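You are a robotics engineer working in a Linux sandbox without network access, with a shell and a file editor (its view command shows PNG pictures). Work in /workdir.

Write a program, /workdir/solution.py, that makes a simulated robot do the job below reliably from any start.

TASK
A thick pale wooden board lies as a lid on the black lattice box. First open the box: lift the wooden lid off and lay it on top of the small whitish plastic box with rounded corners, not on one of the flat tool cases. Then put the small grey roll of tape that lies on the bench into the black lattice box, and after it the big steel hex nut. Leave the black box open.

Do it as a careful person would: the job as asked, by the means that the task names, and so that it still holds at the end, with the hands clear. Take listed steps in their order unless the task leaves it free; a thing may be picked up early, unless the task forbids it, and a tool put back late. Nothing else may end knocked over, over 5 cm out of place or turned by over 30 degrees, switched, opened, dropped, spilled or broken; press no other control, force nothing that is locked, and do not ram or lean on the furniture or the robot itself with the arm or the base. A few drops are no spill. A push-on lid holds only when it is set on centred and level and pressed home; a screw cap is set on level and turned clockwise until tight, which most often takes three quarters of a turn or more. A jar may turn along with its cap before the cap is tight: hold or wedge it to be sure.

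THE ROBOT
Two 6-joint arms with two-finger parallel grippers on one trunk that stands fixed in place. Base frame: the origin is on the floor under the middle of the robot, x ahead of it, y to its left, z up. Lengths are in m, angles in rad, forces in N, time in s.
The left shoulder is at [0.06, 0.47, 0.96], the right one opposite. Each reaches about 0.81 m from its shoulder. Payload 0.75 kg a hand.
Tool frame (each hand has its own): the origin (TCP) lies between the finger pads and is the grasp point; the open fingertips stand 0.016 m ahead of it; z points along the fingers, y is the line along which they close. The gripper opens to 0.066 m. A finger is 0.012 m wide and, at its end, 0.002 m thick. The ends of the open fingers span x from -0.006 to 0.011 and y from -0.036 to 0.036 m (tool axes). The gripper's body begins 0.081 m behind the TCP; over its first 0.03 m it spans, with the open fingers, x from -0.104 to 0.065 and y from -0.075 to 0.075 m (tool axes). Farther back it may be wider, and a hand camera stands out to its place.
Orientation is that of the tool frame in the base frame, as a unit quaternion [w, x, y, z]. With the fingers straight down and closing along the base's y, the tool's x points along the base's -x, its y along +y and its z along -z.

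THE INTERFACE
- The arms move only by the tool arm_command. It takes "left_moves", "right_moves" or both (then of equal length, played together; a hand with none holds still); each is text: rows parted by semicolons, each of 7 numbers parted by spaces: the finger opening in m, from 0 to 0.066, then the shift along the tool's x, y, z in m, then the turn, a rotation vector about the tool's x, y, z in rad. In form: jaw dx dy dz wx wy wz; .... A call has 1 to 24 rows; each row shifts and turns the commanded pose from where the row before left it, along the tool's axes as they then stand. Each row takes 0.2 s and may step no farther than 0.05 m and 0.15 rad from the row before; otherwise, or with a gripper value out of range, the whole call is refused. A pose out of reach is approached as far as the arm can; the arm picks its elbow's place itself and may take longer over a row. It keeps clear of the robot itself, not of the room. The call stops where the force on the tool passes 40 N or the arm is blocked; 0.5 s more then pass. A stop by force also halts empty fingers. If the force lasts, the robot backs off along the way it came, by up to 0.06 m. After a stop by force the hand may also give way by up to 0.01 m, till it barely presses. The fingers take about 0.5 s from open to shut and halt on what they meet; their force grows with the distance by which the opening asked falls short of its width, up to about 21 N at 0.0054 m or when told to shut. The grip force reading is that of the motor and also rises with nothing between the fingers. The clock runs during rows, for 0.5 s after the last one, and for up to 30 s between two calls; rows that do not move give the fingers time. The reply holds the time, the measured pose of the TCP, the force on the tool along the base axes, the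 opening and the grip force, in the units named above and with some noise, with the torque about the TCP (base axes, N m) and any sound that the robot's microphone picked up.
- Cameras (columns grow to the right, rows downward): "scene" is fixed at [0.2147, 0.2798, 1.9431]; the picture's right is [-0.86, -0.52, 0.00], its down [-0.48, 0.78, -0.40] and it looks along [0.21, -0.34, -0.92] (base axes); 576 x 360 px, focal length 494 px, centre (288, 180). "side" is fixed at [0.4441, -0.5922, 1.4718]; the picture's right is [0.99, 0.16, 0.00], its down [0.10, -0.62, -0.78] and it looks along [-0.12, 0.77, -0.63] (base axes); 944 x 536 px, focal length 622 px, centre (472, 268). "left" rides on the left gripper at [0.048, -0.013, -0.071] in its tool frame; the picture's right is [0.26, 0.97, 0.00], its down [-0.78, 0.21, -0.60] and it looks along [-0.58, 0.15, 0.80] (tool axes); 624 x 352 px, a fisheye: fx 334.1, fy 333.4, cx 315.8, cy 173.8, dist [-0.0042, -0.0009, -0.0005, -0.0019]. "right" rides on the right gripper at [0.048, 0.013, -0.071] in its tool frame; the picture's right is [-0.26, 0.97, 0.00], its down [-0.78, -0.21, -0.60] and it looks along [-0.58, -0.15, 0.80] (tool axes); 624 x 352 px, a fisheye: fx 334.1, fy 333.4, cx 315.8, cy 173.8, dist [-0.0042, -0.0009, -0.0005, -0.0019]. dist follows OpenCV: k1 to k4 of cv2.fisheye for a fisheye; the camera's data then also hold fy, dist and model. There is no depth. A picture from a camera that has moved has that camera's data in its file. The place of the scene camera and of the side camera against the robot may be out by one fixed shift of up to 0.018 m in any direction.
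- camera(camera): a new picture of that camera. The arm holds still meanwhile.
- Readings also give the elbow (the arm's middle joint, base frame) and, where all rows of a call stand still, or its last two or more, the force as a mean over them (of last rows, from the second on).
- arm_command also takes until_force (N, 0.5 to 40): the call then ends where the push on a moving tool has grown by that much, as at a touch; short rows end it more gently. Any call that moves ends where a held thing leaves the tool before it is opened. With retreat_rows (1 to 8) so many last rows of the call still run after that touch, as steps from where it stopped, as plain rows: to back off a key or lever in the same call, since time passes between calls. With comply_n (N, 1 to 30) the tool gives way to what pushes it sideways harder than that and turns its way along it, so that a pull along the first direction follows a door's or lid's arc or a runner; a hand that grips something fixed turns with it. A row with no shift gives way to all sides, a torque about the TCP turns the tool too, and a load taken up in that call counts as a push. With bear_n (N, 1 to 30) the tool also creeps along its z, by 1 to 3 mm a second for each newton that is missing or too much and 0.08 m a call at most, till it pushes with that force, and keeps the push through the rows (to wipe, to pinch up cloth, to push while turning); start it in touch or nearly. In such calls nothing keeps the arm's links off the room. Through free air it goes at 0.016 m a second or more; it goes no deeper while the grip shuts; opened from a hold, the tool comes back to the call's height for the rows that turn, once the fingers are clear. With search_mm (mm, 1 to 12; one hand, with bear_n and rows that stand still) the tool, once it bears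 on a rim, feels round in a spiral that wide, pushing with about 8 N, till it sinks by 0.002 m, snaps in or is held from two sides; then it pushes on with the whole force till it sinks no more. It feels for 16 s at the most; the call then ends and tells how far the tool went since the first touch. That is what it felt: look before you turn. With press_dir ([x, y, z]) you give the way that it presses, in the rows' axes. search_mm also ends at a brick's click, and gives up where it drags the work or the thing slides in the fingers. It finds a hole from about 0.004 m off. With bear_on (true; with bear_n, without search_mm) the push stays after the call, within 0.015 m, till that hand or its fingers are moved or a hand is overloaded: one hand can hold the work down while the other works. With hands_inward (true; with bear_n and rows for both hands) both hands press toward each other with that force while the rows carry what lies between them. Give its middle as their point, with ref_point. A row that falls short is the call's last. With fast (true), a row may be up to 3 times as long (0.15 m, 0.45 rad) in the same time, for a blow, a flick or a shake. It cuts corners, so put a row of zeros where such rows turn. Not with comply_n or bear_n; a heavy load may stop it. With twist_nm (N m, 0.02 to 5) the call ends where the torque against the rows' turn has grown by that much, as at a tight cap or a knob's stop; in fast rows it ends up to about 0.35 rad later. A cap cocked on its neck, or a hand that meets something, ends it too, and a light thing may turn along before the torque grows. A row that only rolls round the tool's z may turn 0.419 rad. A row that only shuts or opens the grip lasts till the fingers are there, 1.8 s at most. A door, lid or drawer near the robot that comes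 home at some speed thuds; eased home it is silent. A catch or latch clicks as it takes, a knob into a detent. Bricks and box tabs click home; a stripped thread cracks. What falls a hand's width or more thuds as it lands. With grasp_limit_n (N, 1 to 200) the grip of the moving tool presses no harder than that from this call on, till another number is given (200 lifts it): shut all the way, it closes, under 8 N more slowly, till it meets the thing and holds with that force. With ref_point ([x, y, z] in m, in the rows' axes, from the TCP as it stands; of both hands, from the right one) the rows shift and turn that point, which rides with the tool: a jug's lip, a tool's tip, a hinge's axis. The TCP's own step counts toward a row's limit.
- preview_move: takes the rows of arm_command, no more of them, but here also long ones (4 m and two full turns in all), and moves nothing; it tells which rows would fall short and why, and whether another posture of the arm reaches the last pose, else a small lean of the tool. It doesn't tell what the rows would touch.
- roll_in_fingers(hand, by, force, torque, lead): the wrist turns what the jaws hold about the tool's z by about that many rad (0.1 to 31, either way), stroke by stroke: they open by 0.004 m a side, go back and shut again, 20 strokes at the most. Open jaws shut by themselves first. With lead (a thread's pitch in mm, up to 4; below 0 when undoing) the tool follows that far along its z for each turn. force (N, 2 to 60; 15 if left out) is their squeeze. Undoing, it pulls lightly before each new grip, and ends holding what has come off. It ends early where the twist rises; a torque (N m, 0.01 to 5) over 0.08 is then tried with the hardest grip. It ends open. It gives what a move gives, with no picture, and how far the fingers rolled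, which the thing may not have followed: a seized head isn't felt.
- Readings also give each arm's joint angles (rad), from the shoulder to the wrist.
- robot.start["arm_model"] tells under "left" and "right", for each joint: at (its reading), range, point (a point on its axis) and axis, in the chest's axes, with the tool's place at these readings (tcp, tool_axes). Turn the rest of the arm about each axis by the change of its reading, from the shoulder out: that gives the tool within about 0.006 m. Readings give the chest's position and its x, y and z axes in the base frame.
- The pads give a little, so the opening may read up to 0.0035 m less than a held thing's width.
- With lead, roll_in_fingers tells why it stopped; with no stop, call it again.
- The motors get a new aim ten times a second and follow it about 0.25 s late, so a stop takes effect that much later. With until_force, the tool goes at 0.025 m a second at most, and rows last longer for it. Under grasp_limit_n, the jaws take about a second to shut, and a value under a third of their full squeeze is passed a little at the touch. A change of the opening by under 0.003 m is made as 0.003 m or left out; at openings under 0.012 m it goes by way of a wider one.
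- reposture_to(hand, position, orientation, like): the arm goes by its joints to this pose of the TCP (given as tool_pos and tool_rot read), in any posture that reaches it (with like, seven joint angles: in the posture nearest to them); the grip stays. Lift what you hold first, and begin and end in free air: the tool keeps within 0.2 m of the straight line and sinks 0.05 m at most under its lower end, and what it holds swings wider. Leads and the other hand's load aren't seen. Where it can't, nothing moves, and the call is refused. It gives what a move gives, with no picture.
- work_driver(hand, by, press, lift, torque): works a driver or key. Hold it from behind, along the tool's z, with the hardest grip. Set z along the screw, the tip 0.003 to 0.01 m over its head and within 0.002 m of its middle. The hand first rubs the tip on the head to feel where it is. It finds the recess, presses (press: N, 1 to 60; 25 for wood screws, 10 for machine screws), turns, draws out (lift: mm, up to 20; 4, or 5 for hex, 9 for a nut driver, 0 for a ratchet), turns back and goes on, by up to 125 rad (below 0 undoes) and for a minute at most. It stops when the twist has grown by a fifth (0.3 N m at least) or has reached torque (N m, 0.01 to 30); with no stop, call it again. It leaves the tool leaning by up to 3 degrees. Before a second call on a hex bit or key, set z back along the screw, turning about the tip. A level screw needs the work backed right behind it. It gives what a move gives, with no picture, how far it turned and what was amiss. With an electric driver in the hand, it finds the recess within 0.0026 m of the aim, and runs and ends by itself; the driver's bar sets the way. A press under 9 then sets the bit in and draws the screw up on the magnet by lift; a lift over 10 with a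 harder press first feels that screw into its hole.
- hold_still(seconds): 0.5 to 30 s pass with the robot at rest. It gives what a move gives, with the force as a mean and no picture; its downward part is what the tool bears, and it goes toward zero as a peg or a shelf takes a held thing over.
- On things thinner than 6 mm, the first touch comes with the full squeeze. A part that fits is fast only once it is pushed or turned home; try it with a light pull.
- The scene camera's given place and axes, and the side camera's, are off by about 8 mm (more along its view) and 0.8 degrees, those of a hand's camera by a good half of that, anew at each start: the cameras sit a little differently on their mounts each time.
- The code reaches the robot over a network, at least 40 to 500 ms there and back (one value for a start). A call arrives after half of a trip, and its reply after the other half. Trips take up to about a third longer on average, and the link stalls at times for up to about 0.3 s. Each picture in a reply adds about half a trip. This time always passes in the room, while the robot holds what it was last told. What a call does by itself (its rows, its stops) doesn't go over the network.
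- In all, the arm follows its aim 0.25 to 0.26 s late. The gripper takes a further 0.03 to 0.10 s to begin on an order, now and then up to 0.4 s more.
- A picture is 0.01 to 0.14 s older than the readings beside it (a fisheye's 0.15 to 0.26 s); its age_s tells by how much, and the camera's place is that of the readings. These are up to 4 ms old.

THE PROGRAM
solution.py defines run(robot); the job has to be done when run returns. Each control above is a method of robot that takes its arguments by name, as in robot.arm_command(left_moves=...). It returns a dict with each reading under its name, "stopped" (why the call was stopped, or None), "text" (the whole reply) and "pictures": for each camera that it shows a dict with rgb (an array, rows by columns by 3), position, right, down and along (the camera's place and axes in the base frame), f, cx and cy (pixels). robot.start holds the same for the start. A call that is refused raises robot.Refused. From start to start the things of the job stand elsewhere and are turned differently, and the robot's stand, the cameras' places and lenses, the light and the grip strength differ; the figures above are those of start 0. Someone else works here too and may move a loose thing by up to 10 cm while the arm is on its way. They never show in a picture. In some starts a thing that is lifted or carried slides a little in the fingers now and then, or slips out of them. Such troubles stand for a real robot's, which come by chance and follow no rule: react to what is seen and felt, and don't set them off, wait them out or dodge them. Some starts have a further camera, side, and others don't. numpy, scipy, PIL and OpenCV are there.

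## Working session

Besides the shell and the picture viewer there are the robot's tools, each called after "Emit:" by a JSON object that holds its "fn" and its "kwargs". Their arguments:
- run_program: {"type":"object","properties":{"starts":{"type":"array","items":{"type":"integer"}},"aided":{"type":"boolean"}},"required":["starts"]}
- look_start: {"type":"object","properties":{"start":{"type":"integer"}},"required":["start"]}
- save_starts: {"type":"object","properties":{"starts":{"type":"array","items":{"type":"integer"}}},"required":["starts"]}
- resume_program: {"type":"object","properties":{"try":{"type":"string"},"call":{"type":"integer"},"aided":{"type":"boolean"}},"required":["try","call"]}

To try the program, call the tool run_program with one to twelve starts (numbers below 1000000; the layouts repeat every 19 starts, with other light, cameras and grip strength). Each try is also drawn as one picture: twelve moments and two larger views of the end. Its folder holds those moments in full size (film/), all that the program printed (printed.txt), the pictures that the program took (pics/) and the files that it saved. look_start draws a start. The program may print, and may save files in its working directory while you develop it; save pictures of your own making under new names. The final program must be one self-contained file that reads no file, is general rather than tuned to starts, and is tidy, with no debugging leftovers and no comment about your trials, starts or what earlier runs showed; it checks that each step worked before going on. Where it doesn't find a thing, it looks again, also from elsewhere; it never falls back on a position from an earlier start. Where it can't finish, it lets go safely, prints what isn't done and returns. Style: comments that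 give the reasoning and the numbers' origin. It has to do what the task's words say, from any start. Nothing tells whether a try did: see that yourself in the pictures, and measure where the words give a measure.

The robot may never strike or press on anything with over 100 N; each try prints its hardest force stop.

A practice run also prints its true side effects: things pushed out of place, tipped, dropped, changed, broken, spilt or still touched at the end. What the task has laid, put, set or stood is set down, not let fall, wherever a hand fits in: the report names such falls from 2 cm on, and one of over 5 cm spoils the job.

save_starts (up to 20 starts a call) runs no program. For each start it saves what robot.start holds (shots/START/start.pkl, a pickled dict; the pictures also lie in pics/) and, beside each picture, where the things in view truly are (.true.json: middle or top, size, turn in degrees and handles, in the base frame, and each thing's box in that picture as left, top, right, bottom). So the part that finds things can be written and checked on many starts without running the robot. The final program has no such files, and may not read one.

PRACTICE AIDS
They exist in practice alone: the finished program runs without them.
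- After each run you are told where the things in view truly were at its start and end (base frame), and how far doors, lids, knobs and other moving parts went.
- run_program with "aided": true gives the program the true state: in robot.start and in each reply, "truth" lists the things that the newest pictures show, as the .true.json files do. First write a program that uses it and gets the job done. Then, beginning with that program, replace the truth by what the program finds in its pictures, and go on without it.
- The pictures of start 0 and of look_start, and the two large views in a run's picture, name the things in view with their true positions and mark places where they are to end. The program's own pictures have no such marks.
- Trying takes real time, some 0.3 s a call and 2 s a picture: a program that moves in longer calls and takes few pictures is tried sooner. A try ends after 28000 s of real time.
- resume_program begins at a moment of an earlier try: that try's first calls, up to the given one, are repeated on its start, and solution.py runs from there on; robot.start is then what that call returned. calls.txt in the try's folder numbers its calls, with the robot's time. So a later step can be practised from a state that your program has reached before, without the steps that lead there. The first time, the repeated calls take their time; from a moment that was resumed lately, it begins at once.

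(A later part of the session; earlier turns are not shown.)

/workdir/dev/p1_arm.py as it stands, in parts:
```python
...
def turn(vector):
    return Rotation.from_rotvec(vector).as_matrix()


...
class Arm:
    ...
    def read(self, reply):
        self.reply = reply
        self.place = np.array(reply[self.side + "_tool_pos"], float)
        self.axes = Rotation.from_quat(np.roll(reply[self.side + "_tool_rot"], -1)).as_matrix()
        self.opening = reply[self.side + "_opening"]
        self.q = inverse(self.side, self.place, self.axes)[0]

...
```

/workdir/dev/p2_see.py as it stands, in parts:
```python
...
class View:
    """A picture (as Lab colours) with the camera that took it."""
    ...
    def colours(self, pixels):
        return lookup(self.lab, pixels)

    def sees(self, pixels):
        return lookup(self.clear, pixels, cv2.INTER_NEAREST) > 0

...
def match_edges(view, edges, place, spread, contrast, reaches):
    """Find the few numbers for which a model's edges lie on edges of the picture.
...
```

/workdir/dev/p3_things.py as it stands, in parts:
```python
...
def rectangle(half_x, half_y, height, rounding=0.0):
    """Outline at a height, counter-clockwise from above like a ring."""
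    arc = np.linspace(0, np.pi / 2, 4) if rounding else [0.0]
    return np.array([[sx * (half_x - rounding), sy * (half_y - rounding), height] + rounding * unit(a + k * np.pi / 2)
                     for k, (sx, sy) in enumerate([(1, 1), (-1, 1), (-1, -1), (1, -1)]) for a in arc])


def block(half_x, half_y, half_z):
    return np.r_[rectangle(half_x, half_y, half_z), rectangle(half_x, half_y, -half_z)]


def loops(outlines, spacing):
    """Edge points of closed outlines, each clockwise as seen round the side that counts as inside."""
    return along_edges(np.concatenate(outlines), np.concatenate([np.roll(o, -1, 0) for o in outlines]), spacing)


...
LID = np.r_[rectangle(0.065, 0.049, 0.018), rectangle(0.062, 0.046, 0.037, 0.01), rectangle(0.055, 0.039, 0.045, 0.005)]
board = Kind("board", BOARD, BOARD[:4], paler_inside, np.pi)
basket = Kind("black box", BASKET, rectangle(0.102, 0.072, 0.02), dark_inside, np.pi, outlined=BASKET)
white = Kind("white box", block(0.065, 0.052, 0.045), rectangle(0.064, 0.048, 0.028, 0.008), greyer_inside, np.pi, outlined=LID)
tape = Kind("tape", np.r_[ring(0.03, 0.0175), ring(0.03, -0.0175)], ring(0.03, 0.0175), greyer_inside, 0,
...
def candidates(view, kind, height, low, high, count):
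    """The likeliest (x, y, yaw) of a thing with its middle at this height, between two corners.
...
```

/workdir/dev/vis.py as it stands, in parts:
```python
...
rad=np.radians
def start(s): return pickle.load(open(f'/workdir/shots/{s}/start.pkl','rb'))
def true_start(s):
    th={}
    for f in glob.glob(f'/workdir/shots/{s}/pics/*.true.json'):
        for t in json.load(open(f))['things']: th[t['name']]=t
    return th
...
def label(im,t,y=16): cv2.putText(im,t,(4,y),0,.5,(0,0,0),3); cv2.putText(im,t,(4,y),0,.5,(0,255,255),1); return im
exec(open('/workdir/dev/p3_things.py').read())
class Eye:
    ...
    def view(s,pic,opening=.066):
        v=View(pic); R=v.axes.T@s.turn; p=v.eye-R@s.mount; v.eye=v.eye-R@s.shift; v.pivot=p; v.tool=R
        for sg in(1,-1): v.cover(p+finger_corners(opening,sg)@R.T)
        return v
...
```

```bash
cd /workdir/dev; python - <<'E'
s=open('p3_things.py').read()
a=s.index('LID = '); b=s.index('board = Kind')
s=s[:a]+'''LID = np.r_[rectangle(0.067, 0.052, 0.0135), rectangle(0.065, 0.05, 0.032, 0.013),
            rectangle(0.061, 0.046, 0.041, 0.009), rectangle(0.052, 0.037, 0.045)]
'''+s[b:]
s=s.replace("rectangle(0.064, 0.048, 0.028, 0.008)","rectangle(0.067, 0.052, 0.026, 0.008)").replace("block(0.065, 0.052, 0.045)","block(0.065, 0.05, 0.045)")
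s+='''

class Thing:
    """One thing at a place."""

    def __init__(self, kind, place, axes, score=0.0, share=0.0):
        self.kind, self.place, self.score, self.share = kind, np.array(place, float), score, share
        self.axes = axes if np.ndim(axes) else turn([0, 0, axes])
        self.yaw = np.arctan2(self.axes[1, 0], self.axes[0, 0])

    def corners(self):
        return self.place + self.kind.body @ self.axes.T


def fit(view, guess, shift, rise, yaw, tilt, kind=None):
    """The thing as the picture has it, near a guess that is unsure by so many m and rad."""
    kind = kind or guess.kind

    def place(numbers):
        return guess.place + numbers[:3], turn(numbers[3:]) @ guess.axes

    scale = view.picture["f"] / np.linalg.norm(guess.place - view.eye)
    reach = int(np.clip(2.5 * scale * max(shift, yaw * kind.half[0]), 5, 70))
    numbers, score, share = match_edges(view, kind.edges, place, [shift, shift, rise, tilt, tilt, yaw],
                                        kind.contrast, (reach, max(reach // 3, 4), 4))
    return Thing(guess.kind, *place(numbers), score, share)


def at_height(view, thing, height):
    """The thing slid along the line of sight to its known height, and laid level."""
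    ray = thing.place - view.eye
    return Thing(thing.kind, view.eye + ray * (height - view.eye[2]) / ray[2], thing.yaw, thing.score, thing.share)


def face_colours(view, thing, scale):
    """Colours on the thing's face outline, drawn at this scale round its middle."""
    points = loops(thing.kind.face[:1], thing.kind.spacing)[0] * [scale, scale, 1]
    pixels = view.pixels(thing.place + points @ thing.axes.T)
    return view.colours(pixels)[view.sees(pixels)]
'''
open('p3_things.py','w').write(s)
E
cat > t7.py <<'E'
exec(open('/workdir/dev/vis.py').read())
import time
N={'shelf board':board,'screw assortment box':white,'tape roll':tape,'hex nut':nut}
n=sys.argv[2]; k=N[n]
for s in range(59):
    T=true_start(s%19); v=View(start(s)['pictures'][sys.argv[1]]); t0=time.time()
    c=np.array(T[n]['centre']); C=candidates(v,k,c[2],(.2,-.38),(.72,.36),6); R=[]
    tc=np.array(T['tape roll']['centre']); off=np.array(candidates(v,tape,tc[2],tc[:2]-.05,tc[:2]+.05,1)[0][:2])-tc[:2]
    for x,y,yaw,s0 in C:
        t=fit(v,Thing(k,[x,y,c[2]],yaw),.005,.012,.08 if k is not nut else .3,.01); u=at_height(v,t,c[2])
        col=np.concatenate([face_colours(v,t,q) for q in ((.3,.55,.8) if k in(board,white) else (.75,))]); out=face_colours(v,t,1.35)
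        if len(col)<3 or len(out)<3: continue
        m=np.median(col,0); o=np.median(out,0)
        R.append((np.linalg.norm(u.place-c)<.045,t.score,'%.2f/%.2f/%.2f in %3.0f %3.0f %3.0f sd %2.0f %2.0f out %3.0f %3.0f %3.0f'%(s0,t.score,t.share,*m,np.abs(col-m)[:,0].mean(),np.abs(col-m)[:,2].mean(),*o),u))
    R.sort(key=lambda r:-r[1]); g=[r for r in R if r[0]][:1]; b=[r for r in R if not r[0]][:1]
    print('%2d'%s,*[r[2]+' e %3.0f %3.0f %3.0f'%(*(r[3].place[:2]-c[:2]-off)*1000,np.degrees((r[3].yaw-rad(T[n]['yaw'])+k.period/2-(k is nut)*np.pi/6)%(k.period or 1e-9)-k.period/2)) for r in g],'|',*[r[2]+' %.2f %.2f'%tuple(r[3].place[:2]) for r in b])
E
time python t7.py scene 'screw assortment box'
```

```text
 0 0.61/0.63/1.00 in  92  -1  -0 sd  4  0 out  74   4  15 e   2   2   1 | 0.49/0.48/1.00 in  99  -0  -0 sd  3  2 out  50   9  23 0.71 -0.14
 1 0.72/0.78/1.00 in  91  -2   6 sd  0  0 out  71   5  18 e   2   2   1 | 0.52/0.55/1.00 in  95  -2   5 sd  1  0 out  65   2  15 0.32 0.25
 2 0.59/0.65/1.00 in  81   0   2 sd  3  1 out  49   5  15 e  -0   2   1 | 0.51/0.50/1.00 in  89   0  -1 sd  3  2 out  44   9  24 0.67 -0.15
 3 0.55/0.65/0.77 in  91   0   3 sd  0  0 out  81   6  15 e   4   1  -0 | 0.42/0.73/0.34 in  97   0   1 sd  3  0 out  83   4  10 0.62 -0.09
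 4 0.69/0.76/1.00 in  90  -4   7 sd  1  0 out  70   4  22 e   2  -2  -1 | 0.52/0.48/1.00 in  97  -3   3 sd  4  2 out  45   8  25 0.71 -0.14
 5 0.70/0.77/1.00 in  90  -2   4 sd  1  0 out  62   5  18 e  -1   0   1 | 0.47/0.56/0.78 in  99  -0   0 sd  3  2 out  45   9  25 0.73 -0.07
 6 0.58/0.61/0.97 in  89  -1   1 sd  3  1 out  80   3  12 e   1   1   1 | 0.52/0.62/1.00 in  96  -1  -0 sd  1  0 out  76   2  12 0.37 0.22
 7 0.59/0.70/0.88 in  96  -3   4 sd  0  0 out  83   2  16 e  -2   2  -1 | 0.54/0.62/1.00 in  97  -2   2 sd  3  0 out  59   0  11 0.36 0.22
 8 0.72/0.77/1.00 in  83   1   5 sd  2  1 out  60   9  20 e   3   7   1 | 0.46/0.53/1.00 in  89   1   3 sd  3  1 out  64   4  12 0.34 0.23
 9 0.64/0.71/1.00 in  78  -0   4 sd  1  0 out  59   5  15 e  -3   1   0 | 0.47/0.66/0.52 in  84   0   1 sd  2  0 out  37   8  22 0.73 -0.10
10 0.64/0.69/1.00 in  87  -2   1 sd  5  1 out  74   2  11 e  -1   8   0 | 0.55/0.58/1.00 in  89  -2  -0 sd  2  0 out  48   2  11 0.36 0.21
11 0.60/0.67/1.00 in  74   2   2 sd  2  1 out  63   6  10 e  -0   3   0 | 0.52/0.59/0.71 in  83   2   0 sd  2  1 out  40  10  21 0.70 -0.08
12 0.58/0.58/1.00 in  97   0   3 sd  5  1 out  78   5  11 e   0   4  -0 | 0.55/0.54/1.00 in  98  -1   8 sd  1  2 out  82   2   7 0.48 0.14
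13 0.66/0.77/1.00 in  92  -0  -1 sd  1  0 out  65   8  17 e   2  -2  -1 | 0.48/0.47/1.00 in  80   2   1 sd 10  4 out  74   5   9 0.33 0.02
14 0.44/0.49/1.00 in  75  -0   1 sd 18  2 out  68   3  11 e -20  17  87 | 0.53/0.65/0.64 in  96  -1  -1 sd  1  0 out  53  10  25 0.69 -0.12
15 0.68/0.75/1.00 in  89  -1   2 sd  1  1 out  64   6  20 e  -2   2  -0 | 0.46/0.47/1.00 in  89  -1   2 sd  6  2 out  65   6  20 0.51 -0.19
16 0.66/0.69/1.00 in 100  -0   0 sd  0  1 out  92   3  14 e  -1   3   0 | 0.57/0.57/1.00 in 100  -0   0 sd  2  0 out  48   1  15 0.33 0.23
17 0.63/0.66/1.00 in  82  -0  -3 sd  4  0 out  60   4   6 e   1   7   1 | 0.49/0.49/1.00 in  84  -1   6 sd  1  1 out  57   1   4 0.46 0.17
18 0.66/0.68/1.00 in  84  -3  -1 sd  0  0 out  73   1  10 e  -6   0  -1 | 0.50/0.65/0.60 in  95  -3  -4 sd  5  2 out  71   1   8 0.61 -0.22
19 0.67/0.73/1.00 in  90   1   5 sd  4  1 out  72   7  18 e  -2   4  -1 | 0.49/0.47/1.00 in  97   1   3 sd  3  2 out  49   9  23 0.68 -0.12
20 0.64/0.71/0.89 in  88  -2   2 sd  1  0 out  68   4  13 e   2  -1   1 | 0.52/0.76/0.49 in 100  -1  -0 sd  3  0 out  65   5  15 0.65 -0.10
21 0.68/0.71/1.00 in  94  -0   1 sd  0  0 out  82   5  12 e  -3  -1  -1 | 0.48/0.73/0.47 in 100   0  -0 sd  5  0 out  86   4   7 0.60 -0.13
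22 0.58/0.65/0.80 in 100  -1   3 sd  0  1 out  90   5  17 e   1   3   0 | 0.58/0.63/1.00 in 100  -0   0 sd  1  0 out  71   1  13 0.31 0.22
23 0.62/0.67/1.00 in  98  -1   2 sd  4  2 out  80   6  18 e  -0  -2  -1 | 0.52/0.57/1.00 in  58   2  10 sd  9  1 out  45   2   8 0.27 -0.10
24 0.72/0.75/1.00 in  88  -1   3 sd  0  0 out  78   4  14 e   3   2   1 | 0.51/0.52/1.00 in  59  -0  -0 sd  7  5 out  38   0   6 0.24 -0.24
25 0.62/0.62/1.00 in  83  -0   1 sd  4  1 out  73   5  12 e  -1  -0   0 | 0.55/0.65/1.00 in  87   0  -0 sd  2  0 out  66   4  10 0.35 0.23
26 0.70/0.76/1.00 in  85   1   3 sd  1  0 out  56   7  17 e  -1  -1  -0 | 0.49/0.49/1.00 in  92   1   0 sd  3  1 out  59   9  22 0.72 -0.07
27 0.65/0.74/1.00 in 100  -1  -0 sd  1  0 out  69   5  20 e   1   0  -0 | 0.47/0.49/1.00 in 100  -1   4 sd  0  3 out  64   3   8 0.59 0.06
28 0.69/0.77/1.00 in  92   0   7 sd  1  1 out  70   7  20 e  -3   0   1 | 0.53/0.54/1.00 in  96   0   5 sd  8  1 out  39   1   5 0.31 0.27
29 0.60/0.60/1.00 in  83  -1   3 sd  4  1 out  71   4  11 e  -2   2  -0 | 0.54/0.56/1.00 in  95  -0   3 sd  2  0 out  71   4  14 0.36 0.20
30 0.65/0.70/1.00 in  81  -0   6 sd  1  0 out  68   5  15 e   0   1  -1 | 0.52/0.54/1.00 in  87   0   4 sd  2  0 out  51   1  10 0.37 0.25
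31 0.59/0.66/1.00 in  85  -2   1 sd 11  1 out  59   3  15 e   2   1  -1 | 0.45/0.47/1.00 in  87  -2  12 sd  1  2 out  66   3  16 0.48 0.16
32 0.67/0.72/1.00 in  85  -0   5 sd  1  0 out  70   6  18 e   2  -0   0 | 0.45/0.48/1.00 in  88   0  11 sd  1  1 out  75   1  10 0.49 0.16
33 0.56/0.62/1.00 in  96  -4   0 sd  4  1 out  75   0  11 e  -3   1   0 | 0.50/0.52/1.00 in  72  -2  -1 sd 23  1 out  39  -2   1 0.30 0.23
34 0.72/0.77/1.00 in  77  -0   4 sd  1  0 out  57   7  17 e  -5   4   0 | 0.43/0.50/1.00 in  88   0   2 sd  2  0 out  62   3   8 0.38 0.21
35 0.68/0.72/1.00 in  94  -3  -4 sd  1  0 out  84   1   7 e  -1   1  -0 | 0.49/0.53/1.00 in  97  -3  -2 sd 12  2 out  68  -1   8 0.31 0.29
36 0.63/0.62/1.00 in  82   1   5 sd  5  1 out  70   5  15 e  -3   4  -0 | 0.52/0.51/1.00 in  60   0   3 sd 20  2 out  26   2   8 0.31 0.22
37 0.67/0.75/1.00 in  96   0   5 sd  1  0 out  71   6  20 e  -3   0  -1 | 0.48/0.50/1.00 in  98  -3  14 sd  1  2 out  58   1   9 0.46 0.14
38 0.64/0.73/1.00 in  88  -3   3 sd  2  1 out  62   4  20 e   2   1   1 | 0.51/0.49/1.00 in  97  -1   0 sd  3  2 out  51   8  25 0.71 -0.18
39 0.68/0.76/1.00 in  91  -1   4 sd  1  0 out  68   7  20 e   2   1   2 | 0.48/0.52/1.00 in  96  -0   2 sd  2  0 out  75   1  10 0.31 0.28
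40 0.68/0.72/1.00 in  88  -2  -1 sd  3  1 out  60   4  17 e  -1   4   1 | 0.50/0.49/1.00 in  99  -1  -1 sd  3  2 out  48   7  22 0.66 -0.16
41 0.63/0.71/1.00 in  93   1   1 sd  3  1 out  80   6  11 e  -3   1   0 | 0.46/0.72/0.46 in  86   5  16 sd  0  0 out  57   9  23 0.35 -0.34
42 0.67/0.68/1.00 in  88  -0   3 sd  5  1 out  69   5  15 e   2   4  -1 | 0.47/0.49/1.00 in  98   0   1 sd  6  3 out  72   5  17 0.69 -0.23
43 0.63/0.67/1.00 in  94  -2   0 sd  3  1 out  81   3  11 e  -2   2   0 | 0.46/0.50/1.00 in  97  -2  -1 sd  4  0 out  62   0   8 0.36 0.28
44 0.65/0.71/1.00 in  93   1   6 sd  1  1 out  80   8  20 e  -2   4  -0 | 0.48/0.51/1.00 in  98  -0   3 sd  1  0 out  79   1  12 0.37 0.29
45 0.53/0.55/1.00 in  83  -1   6 sd 15  2 out  60   6  20 e  -3   0  -2 | 0.50/0.50/1.00 in  92  -0   3 sd  3  2 out  53   7  26 0.72 -0.07
46 0.66/0.77/1.00 in  91  -2   4 sd  1  1 out  72   4  20 e  -3   0  -0 | 0.46/0.49/1.00 in  96  -2   1 sd  1  0 out  63   1   4 0.33 0.20
47 0.70/0.73/1.00 in  96  -1   3 sd  0  0 out  83   4  13 e  -1   1  -0 | 0.53/0.55/1.00 in  98  -0   1 sd  2  0 out  74   0  13 0.38 0.28
48 0.73/0.76/1.00 in  89  -2  -3 sd  0  0 out  63   5  11 e  -3   3  -1 | 0.57/0.58/1.00 in  92  -2  -4 sd  2  0 out  68  -0   6 0.39 0.26
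49 0.58/0.62/1.00 in  79  -1   3 sd  9  1 out  58   5  14 e  -0   2   1 | 0.48/0.51/1.00 in  85  -0   2 sd  3  2 out  48   6  22 0.71 -0.07
50 0.70/0.76/1.00 in  78  -1   2 sd  0  0 out  66   3  13 e   1   1  -0 | 0.53/0.52/1.00 in  76  -1   2 sd  5  1 out  41   2   8 0.32 0.23
51 0.68/0.73/1.00 in  89  -1  -1 sd  6  1 out  70   4  13 e   2   2   1 | 0.47/0.50/1.00 in  46  -0   4 sd 10  3 out  48   0  -3 0.26 -0.02
52 0.75/0.77/1.00 in  91  -1   2 sd  0  0 out  69   5  17 e   1   3   0 | 0.54/0.55/1.00 in  94  -0  -0 sd  2  0 out  46   1  11 0.31 0.23
53 0.71/0.72/1.00 in  90   1  -2 sd  4  1 out  64   7  14 e   0  -0   0 | 0.47/0.46/1.00 in  75   2   1 sd  9  7 out  67   4   9 0.39 -0.05
54 0.65/0.73/1.00 in  88   0   4 sd  1  1 out  74   6  16 e   1   3   0 | 0.48/0.48/1.00 in  93   1   2 sd  4  2 out  73   5  14 0.62 -0.11
55 0.65/0.66/1.00 in  97  -1   4 sd  1  1 out  81   5  15 e  -2   3  -1 | 0.53/0.64/1.00 in  98  -1   2 sd  1  0 out  44   3  16 0.32 0.22
56 0.65/0.67/1.00 in  90   0   2 sd  0  0 out  75   5  14 e  -1   1  -1 | 0.48/0.47/1.00 in  97   1  -1 sd  4  2 out  77   4  11 0.63 -0.13
57 0.51/0.53/1.00 in  86  -1   2 sd 17  2 out  54   4  14 e  -1  -2  -1 | 0.52/0.52/1.00 in  97  -0  -0 sd  5  2 out  51   7  22 0.71 -0.16
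58 0.57/0.60/1.00 in  94  -0   1 sd  5  1 out  77   5  11 e   1  -1   1 | 0.51/0.54/1.00 in  98  -1  12 sd  2  3 out  60   7  16 0.53 0.17
real	0m30.623s
user	0m57.601s
sys	0m2.472s
```

```bash
cd /workdir; ls; ls dev; cat dev/p1_arm.py
```

```text
dev
pics
runs
shots
solution.py
start0
base0.py
cam.py
dbg.py
e1.py
e2.py
e3.py
e4.py
e5.py
e6.py
e7.py
e8.py
m1.png
m2.png
m3.png
mont.py
p1_arm.py
p2_see.py
p3_things.py
shape.py
summ.py
t1.py
t2.py
t3.py
t4.py
t5.py
t6.py
t7.py
t8.py
t9.py
tile.py
vis.py
import numpy as np
import cv2
from scipy.spatial.transform import Rotation

UP = np.array([0.0, 0.0, 1.0])
OPEN = 0.066    # widest finger opening
TIP = 0.016     # the fingertips stand this far ahead of the TCP


def unit(azimuth):
    return np.array([np.cos(azimuth), np.sin(azimuth), 0.0])


def turn(vector):
    return Rotation.from_rotvec(vector).as_matrix()


def turn_of(matrix):
    return Rotation.from_matrix(matrix).as_rotvec()


def tool_axes(azimuth, tilt, roll=0.0):
    """Fingers tilted from straight down toward an azimuth, then rolled about themselves."""
    return turn([0, 0, azimuth]) @ turn([0, -tilt, 0]) @ np.diag([-1.0, 1, -1]) @ turn([0, 0, roll])


# ---------------------------------------------------------------- the arms

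# Link lengths and joint ranges of robot.start["arm_model"], the ranges less a margin.
SHOULDER = {"left": np.array([0.06, 0.47, 0.96]), "right": np.array([0.06, -0.47, 0.96])}
UPPER_ARM = np.array([0.05955, 0.0, 0.3])
FOREARM, HAND = 0.3, 0.1997
STRETCH = 0.595     # farthest use of the 0.606 m from shoulder to wrist
JOINT_LOW = np.array([-2.9, -1.7, 0.0, -2.95, 0.2, -2.95])
JOINT_HIGH = np.array([2.9, 1.2, 2.9, 2.95, 2.12, 2.95])
FLANGE = np.array([[0, 0, 1.0], [0, 1, 0], [-1, 0, 0]])


def forward(side, q):
    """TCP and tool axes at these joint angles."""
    axes = turn([0, 0, q[0]]) @ turn([0, q[1], 0])
    place = SHOULDER[side] + axes @ UPPER_ARM
    axes = axes @ turn([0, q[2] - np.pi / 2, 0])
    place = place + FOREARM * axes[:, 0]
    axes = axes @ turn([q[3], 0, 0]) @ turn([0, q[4], 0]) @ turn([q[5], 0, 0])
    return place + HAND * axes[:, 0], axes @ FLANGE


def inverse(side, place, axes):
    """Joint angles (elbow up, wrist bent forward) for a pose, and whether they reach it."""
    wrist = place - HAND * axes[:, 2] - SHOULDER[side]
    upper, full = np.linalg.norm(UPPER_ARM), np.linalg.norm(wrist)
    span = np.clip(full, 0.1, STRETCH)
    waist = np.arctan2(wrist[1], wrist[0])
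    rise = np.arctan2(wrist[2], np.hypot(*wrist[:2]))
    upper_rise = rise + np.arccos((upper**2 + span**2 - FOREARM**2) / (2 * upper * span))
    fore_rise = rise - np.arccos((FOREARM**2 + span**2 - upper**2) / (2 * FOREARM * span))
    shoulder = np.arctan2(UPPER_ARM[2], UPPER_ARM[0]) - upper_rise
    m = (turn([0, 0, waist]) @ turn([0, -fore_rise, 0])).T @ axes @ FLANGE.T
    q = np.array([waist, shoulder, np.pi / 2 - shoulder - fore_rise, np.arctan2(m[1, 0], -m[2, 0]),
                  np.arccos(np.clip(m[0, 0], -1, 1)), np.arctan2(m[0, 1], m[0, 2])])
    inside = np.clip(q, JOINT_LOW, JOINT_HIGH)
    return inside, bool(span == full and np.all(inside == q))


class Arm:
    """One arm, led along straight lines.

    Friction leaves each soft joint behind its command by a nearly fixed angle, which makes a
    centimetre and more at the fingers. So each joint is commanded ahead by that lag, on the side
    it is turning to, and the lag is learnt anew from every move through free air.
    """

    def __init__(self, robot, side):
        self.robot, self.side = robot, side
        self.jaw = OPEN
        lag = np.array([0.003, 0.017, 0.012, 0.006, 0.007, 0.004])
        self.lag = {1: lag, -1: -lag}
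        self.read(robot.start)
        self.take_over()

    def read(self, reply):
        self.reply = reply
        self.place = np.array(reply[self.side + "_tool_pos"], float)
        self.axes = Rotation.from_quat(np.roll(reply[self.side + "_tool_rot"], -1)).as_matrix()
        self.opening = reply[self.side + "_opening"]
        self.q = inverse(self.side, self.place, self.axes)[0]

    def take_over(self):
        """At the start and after a stop, the robot's aim is the pose that it reads."""
        self.aim = self.goal = (self.place, self.axes)
        self.lead = np.zeros(6)

    def send(self, poses, **options):
        """Play these commanded poses as rows; False if the robot stopped on the way."""
        for first in range(0, len(poses), 24):
            rows = []
            for place, axes in poses[first:first + 24]:
                back = self.aim[1].T
                rows.append([self.jaw, *(back @ (place - self.aim[0])), *turn_of(back @ axes)])
                self.aim = (place, axes)
            text = "; ".join(" ".join("%.6f" % v for v in row) for row in rows)
            self.read(self.robot.arm_command(**{self.side + "_moves": text}, **options))
            if self.reply["stopped"] or any("reach" in key for key in self.reply):
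                print("%s arm stopped: %s" % (self.side, self.reply["stopped"] or "out of reach"))
                self.take_over()
                return False
        return True

    def move(self, *stations, step=0.04, swing=0.12, free=True, **options):
        """Go through the stations (TCP, axes), with rows of at most step m and swing rad."""
        way, last = [], self.goal
        for place, axes in stations:
            # The hand turns as the joints would take it, which keeps the wrist in its ranges.
            q0, q1 = inverse(self.side, *last)[0], inverse(self.side, place, axes)[0]
            count = int(max(np.linalg.norm(place - last[0]) / step, np.abs(q1 - q0).max() / swing)) + 1
            small = turn_of(last[1].T @ axes)
            for u in np.arange(1, count + 1) / count:
                between = (last[1] @ turn(u * small) if np.abs(q1 - q0)[3:].max() < 1.0
                           else forward(self.side, q0 + u * (q1 - q0))[1])
                way.append(inverse(self.side, last[0] + u * (place - last[0]), between)[0])
            last = (place, axes)
        begin = self.q if free else inverse(self.side, *self.goal)[0]
        poses, before, sense = [], begin.copy(), np.zeros(6, int)
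        for q in way:
            for j in np.flatnonzero(np.abs(q - before) > 0.002):
                sense[j] = 1 if q[j] > before[j] else -1
                self.lead[j], before[j] = self.lag[sense[j]][j], q[j]
            poses += split(poses[-1] if poses else self.aim, forward(self.side, q + self.lead))
        self.goal = last
        if not self.send(poses, **options):
            return False
        if free:
            seen = way[-1] + self.lead - self.q
            for j in np.flatnonzero(sense):
                self.lag[sense[j]][j] = np.clip(seen[j], -0.05, 0.05)
        return True

    def settle(self, within=0.002, tries=3):
        """Repeat the last goal, with the lag just learnt, till the reading agrees with it."""
        for _ in range(tries):
            if np.linalg.norm(self.place - self.goal[0]) < within or not self.move(self.goal):
                break

    def grip(self, jaw, **options):
        self.jaw = jaw
        return self.send([self.aim] * 3, **options)


def split(start, end):
    """Poses from start to end in steps that a row allows (0.05 m, 0.15 rad)."""
    shift, spin = end[0] - start[0], turn_of(start[1].T @ end[1])
    count = int(max(np.linalg.norm(shift) / 0.049, np.linalg.norm(spin) / 0.147)) + 1
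    return [(start[0] + u * shift, start[1] @ turn(u * spin)) for u in np.arange(1, count + 1) / count]
```

```bash
cd /workdir; cat dev/p2_see.py; cat dev/p3_things.py
```

```text
# ---------------------------------------------------------------- pictures

class View:
    """A picture (as Lab colours) with the camera that took it."""

    def __init__(self, picture):
        self.picture = picture
        self.eye = np.array(picture["position"], float)
        self.axes = np.array([picture["right"], picture["down"], picture["along"]], float)
        rgb = cv2.GaussianBlur(picture["rgb"].astype(np.float32) / 255, (0, 0), 0.7)
        self.lab = cv2.cvtColor(rgb, cv2.COLOR_RGB2Lab)
        self.clear = np.zeros(rgb.shape[:2], np.uint8)     # 1 where nothing known is in the way
        self.clear[2:-2, 2:-2] = 1
        self.pivot = self.eye

    def pixels(self, points):
        p, c = self.picture, (points - self.eye) @ self.axes.T
        if p.get("model") == "fisheye":
            radius = np.hypot(c[..., 0], c[..., 1]) + 1e-9
            angle = np.minimum(np.arctan2(radius, c[..., 2]), 1.5)
            scale = angle * np.polyval([*p["dist"][::-1], 1], angle**2) / radius
        else:
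            scale = 1 / np.maximum(c[..., 2], 1e-3)
        return c[..., :2] * scale[..., None] * [p["f"], p.get("fy", p["f"])] + [p["cx"] - 0.5, p["cy"] - 0.5]

    def colours(self, pixels):
        return lookup(self.lab, pixels)

    def sees(self, pixels):
        return lookup(self.clear, pixels, cv2.INTER_NEAREST) > 0

    def cover(self, corners):
        """Mark the picture as hidden by the convex body with these corners."""
        rim = silhouette(corners, self.eye)
        points = along_edges(rim, np.roll(rim, -1, 0), 0.006)[0]
        outline = [self.pixels(points).round().astype(np.int32)]
        cv2.fillPoly(self.clear, outline, 0)
        cv2.polylines(self.clear, outline, True, 0, 5)


def lookup(image, pixels, how=cv2.INTER_LINEAR):
    grid = pixels.astype(np.float32).reshape(len(pixels), -1, 2)
    return cv2.remap(image, grid, None, how).reshape(pixels.shape[:-1] + image.shape[2:])


def silhouette(corners, eye):
    """Those corners of a convex body that outline it for this eye, clockwise as seen."""
    rays = corners - eye
    rays /= np.linalg.norm(rays, axis=1)[:, None]
    ahead = rays.mean(0) / np.linalg.norm(rays.mean(0))
    across = np.linalg.svd(ahead[None])[2][1]
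    flat = rays @ np.array([across, np.cross(ahead, across)]).T / np.maximum(rays @ ahead, 0.02)[:, None]
    return corners[cv2.convexHull(flat.astype(np.float32), returnPoints=False)[:, 0]]


def along_edges(starts, ends, spacing):
    """Points spread along these edges, and the edges' directions there."""
    lengths = np.linalg.norm(ends - starts, axis=1) + 1e-9
    total = np.cumsum(lengths)
    marks = np.arange(spacing / 2, total[-1], spacing)
    edge = np.searchsorted(total, marks)
    directions = (ends - starts)[edge] / lengths[edge, None]
    return ends[edge] - directions * (total[edge] - marks)[:, None], directions


def match_edges(view, edges, place, spread, contrast, reaches):
    """Find the few numbers for which a model's edges lie on edges of the picture.

    place(numbers) gives the model's position and axes, spread says how unsure each number is,
    and edges(eye) gives points and directions of the edges that show from an eye in the model's
    frame. Each round reads the contrast across every edge point, up to reach pixels to both sides,
    and then tries thousands of changes of the numbers against that table, closing in on the best.
    Returns the numbers, the mean edge score there (0 to 1) and the share of edge points in view.
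    """
    random = np.random.default_rng(0)
    spread = np.asarray(spread, float)
    numbers, score, share = np.zeros(len(spread)), 0.0, 0.0
    for reach in reaches:
        position, axes = place(numbers)
        points, directions = edges((view.eye - position) @ axes)
        pixels = view.pixels(position + points @ axes.T)
        tangent = view.pixels(position + (points + 1e-4 * directions) @ axes.T) - pixels
        tangent /= np.linalg.norm(tangent, axis=1)[:, None] + 1e-12
        outward = tangent[:, ::-1] * [1, -1]
        offsets = np.arange(-reach - 2, reach + 2.1, 0.5)
        probes = pixels[:, None] + offsets[:, None] * outward[:, None]
        seen = view.sees(probes)
        share = seen[:, len(offsets) // 2].mean()
        if seen.any(1).sum() < 8:
            return numbers, 0.0, share
        colours = sum(view.colours(probes + k * tangent[:, None]) for k in (-1.5, 0, 1.5)) / 3
        strength = contrast(colours[:, :-4], colours[:, 4:]).astype(np.float32) * (seen[:, :-4] & seen[:, 4:])
        # Strong edges count alike, yet keep their peak; hidden places count as a weak edge.
        table = strength / (cv2.dilate(strength, np.ones((1, 9))) + 4.0)
        table[~(seen[:, :-4] & seen[:, 4:])] = 0.25
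        slopes = []
        for change in np.diag(spread) * 0.01:
            position, axes = place(numbers + change)
            slopes.append(((view.pixels(position + points @ axes.T) - pixels) * outward).sum(1) * 100)
        slopes = np.array(slopes)[:, seen.any(1)]
        table, seen = table[seen.any(1)], seen[seen.any(1), 2:-2]
        rows = np.arange(len(table))
        mean = np.zeros(len(spread))
        scatter = np.linalg.inv(np.eye(len(spread)) + slopes @ slopes.T / len(rows) * (1.5 / reach)**2)
        for _ in range(12):
            blur = np.sqrt(np.mean((scatter @ slopes) * slopes) * len(spread))
            soft = cv2.GaussianBlur(table, (0, 1), max(0.25 * blur, 0.3) * 2)
            tries = mean + random.standard_normal((3000, len(spread))) @ np.linalg.cholesky(scatter).T
            columns = np.clip(2 * (tries @ slopes + reach) + 0.5, 0, table.shape[1] - 1).astype(int)
            value = soft[rows, columns].mean(1) - 0.004 * ((numbers / spread + tries)**2).sum(1)
            best = tries[np.argsort(value)[-40:]]
            mean, scatter = best.mean(0), 0.75 * np.cov(best.T) + 0.25 * scatter
        columns = np.clip(2 * (mean @ slopes + reach) + 0.5, 0, table.shape[1] - 1).astype(int)
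        score = (table[rows, columns] * seen[rows, columns]).sum() / max(seen[rows, columns].sum(), 1)
        numbers = numbers + mean * spread
    return numbers, score, share


def any_contrast(inside, outside):
    return np.linalg.norm((outside - inside) * [1, 1.5, 1.5], axis=-1)


def dark_inside(inside, outside):
    return np.maximum(outside[..., 0] - inside[..., 0], 0)


# ---------------------------------------------------------------- the things and their looks

BENCH = 0.81    # height of the bench top


def ring(radius, height, count=24):
    angles = 2 * np.pi * np.arange(count) / count
    return np.c_[radius * np.cos(angles), radius * np.sin(angles), np.full(count, height)]


def rectangle(half_x, half_y, height, rounding=0.0):
    """Outline at a height, counter-clockwise from above like a ring."""
    arc = np.linspace(0, np.pi / 2, 4) if rounding else [0.0]
    return np.array([[sx * (half_x - rounding), sy * (half_y - rounding), height] + rounding * unit(a + k * np.pi / 2)
                     for k, (sx, sy) in enumerate([(1, 1), (-1, 1), (-1, -1), (1, -1)]) for a in arc])


def block(half_x, half_y, half_z):
    return np.r_[rectangle(half_x, half_y, half_z), rectangle(half_x, half_y, -half_z)]


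def loops(outlines, spacing):
    """Edge points of closed outlines, each clockwise as seen round the side that counts as inside."""
    return along_edges(np.concatenate(outlines), np.concatenate([np.roll(o, -1, 0) for o in outlines]), spacing)


def paler_inside(inside, outside):
    return np.maximum((outside - inside) @ [-1, 1, 0], 0)


def yellower_inside(inside, outside):
    return np.maximum(inside[..., 2] - outside[..., 2], 0) + 0.2 * any_contrast(inside, outside)


def greyer_inside(inside, outside):
    return np.maximum((outside - inside) @ [-0.4, 1, 1], 0)


def finger_corners(opening, sign):
    """A finger as a wedge in tool axes, from its tip to 0.06 m behind (read off the hand cameras)."""
    inner = opening / 2
    return np.array([[0.009, inner, TIP], [-0.0013, inner, TIP], [0.019, inner + 0.033, TIP - 0.06],
                     [-0.0227, inner + 0.0058, TIP - 0.06], [0.026, inner + 0.0058, TIP - 0.06],
                     [-0.0227, inner + 0.033, TIP - 0.06]]) * [1, sign, 1]


def finger_edges(opening):
    starts, ends = [], []
    for sign in (1, -1):
        a, b, c, d = finger_corners(opening, sign)[:4]
        chain = np.array([b + (d - b) * 2 / 3, b, a, a + (c - a) * 2 / 3])[::sign]
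        starts += list(chain[:-1])
        ends += list(chain[1:])
    return along_edges(np.array(starts), np.array(ends), 0.0015)


BOARD = block(0.08, 0.07, 0.02)
BASKET = block(0.10, 0.07, 0.045)


class Kind:
    """What one sort of thing looks like, in a frame at its middle."""

    def __init__(self, name, body, face, contrast, period, hole=None, outlined=None):
        self.name, self.body, self.contrast = name, body, contrast
        self.period = period        # it looks the same again after this turn; 0 if round
        self.half = np.abs(body).max(0)
        self.face = [face[::-1]] + ([] if hole is None else [hole])     # level outlines seen from above
        self.outlined = outlined    # corners of the part whose silhouette is matched instead
        self.spacing = self.half[0] / 14

    def edges(self, eye):
        return loops(self.face if self.outlined is None else [silhouette(self.outlined, eye)], self.spacing)


LID = np.r_[rectangle(0.067, 0.052, 0.0135), rectangle(0.065, 0.05, 0.032, 0.013),
            rectangle(0.061, 0.046, 0.041, 0.009), rectangle(0.052, 0.037, 0.045)]
board = Kind("board", BOARD, BOARD[:4], paler_inside, np.pi)
basket = Kind("black box", BASKET, rectangle(0.102, 0.072, 0.02), dark_inside, np.pi, outlined=BASKET)
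white = Kind("white box", block(0.065, 0.05, 0.045), rectangle(0.067, 0.052, 0.026, 0.008), greyer_inside, np.pi, outlined=LID)
tape = Kind("tape", np.r_[ring(0.03, 0.0175), ring(0.03, -0.0175)], ring(0.03, 0.0175), greyer_inside, 0,
            hole=ring(0.02, 0.0175))
nut = Kind("nut", np.r_[ring(0.015, 0.0065, 6), ring(0.015, -0.0065, 6)], ring(0.015, 0.0065, 6), greyer_inside,
           np.pi / 3, hole=ring(0.006, 0.0065))


def candidates(view, kind, height, low, high, count):
    """The likeliest (x, y, yaw) of a thing with its middle at this height, between two corners.

    The picture is laid flat on the plane of the thing's face, where that has its true size and
    shape whatever the camera, and the outline is tried at every place and turn.
    """
    cell = 0.001 if kind is nut else 0.002
    pad = int(np.hypot(*kind.half[:2]) / cell) + 3
    xs, ys = (np.arange(a - pad * cell, b + pad * cell, cell) for a, b in zip(low, high))
    grid = np.stack(np.meshgrid(xs, ys, [height + kind.face[0][0, 2]], indexing="ij"), -1)[:, :, 0]
    pixels = view.pixels(grid)
    flat, seen = view.colours(pixels), view.sees(pixels)
    maps = []
    for k in range(16):
        step = np.round(2.3 * unit(k * np.pi / 8)[:2]).astype(int)
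        contrast = kind.contrast(np.roll(flat, step, (0, 1)), np.roll(flat, -step, (0, 1))).astype(np.float32)
        known = np.roll(seen, step, (0, 1)) & np.roll(seen, -step, (0, 1))
        maps.append(np.where(known, contrast / (contrast + 8), 0.25).astype(np.float32))
    points, directions = loops(kind.face, 2.5 * kind.spacing)
    facing = np.arctan2(directions[:, 0], -directions[:, 1])
    best = np.zeros((len(xs) - 2 * pad, len(ys) - 2 * pad), np.float32)
    best_yaw = best.copy()
    for yaw in np.arange(0, kind.period + 1e-3, 2 * cell / np.hypot(*kind.half[:2])):
        total = np.zeros_like(best)
        for (i, j), angle in zip(np.round((points @ turn([0, 0, yaw]).T)[:, :2] / cell).astype(int) + pad, facing + yaw):
            total += maps[round(angle * 8 / np.pi) % 16][i:i + best.shape[0], j:j + best.shape[1]]
        best_yaw[total > best] = yaw
        best = np.maximum(best, total)
    found = []
    for _ in range(count):
        i, j = np.unravel_index(best.argmax(), best.shape)
        found.append((xs[i + pad], ys[j + pad], best_yaw[i, j], best[i, j] / len(points)))
        cv2.circle(best, (int(j), int(i)), int(0.6 * kind.half[1] / cell), 0, -1)
    return found


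class Thing:
    """One thing at a place."""

    def __init__(self, kind, place, axes, score=0.0, share=0.0):
        self.kind, self.place, self.score, self.share = kind, np.array(place, float), score, share
        self.axes = axes if np.ndim(axes) else turn([0, 0, axes])
        self.yaw = np.arctan2(self.axes[1, 0], self.axes[0, 0])

    def corners(self):
        return self.place + self.kind.body @ self.axes.T


def fit(view, guess, shift, rise, yaw, tilt, kind=None):
    """The thing as the picture has it, near a guess that is unsure by so many m and rad."""
    kind = kind or guess.kind

    def place(numbers):
        return guess.place + numbers[:3], turn(numbers[3:]) @ guess.axes

    scale = view.picture["f"] / np.linalg.norm(guess.place - view.eye)
    reach = int(np.clip(2.5 * scale * max(shift, yaw * kind.half[0]), 5, 70))
    numbers, score, share = match_edges(view, kind.edges, place, [shift, shift, rise, tilt, tilt, yaw],
                                        kind.contrast, (reach, max(reach // 3, 4), 4))
    return Thing(guess.kind, *place(numbers), score, share)


def at_height(view, thing, height):
    """The thing slid along the line of sight to its known height, and laid level."""
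    ray = thing.place - view.eye
    return Thing(thing.kind, view.eye + ray * (height - view.eye[2]) / ray[2], thing.yaw, thing.score, thing.share)


def face_colours(view, thing, scale):
    """Colours on the thing's face outline, drawn at this scale round its middle."""
    points = loops(thing.kind.face[:1], thing.kind.spacing)[0] * [scale, scale, 1]
    pixels = view.pixels(thing.place + points @ thing.axes.T)
    return view.colours(pixels)[view.sees(pixels)]
```

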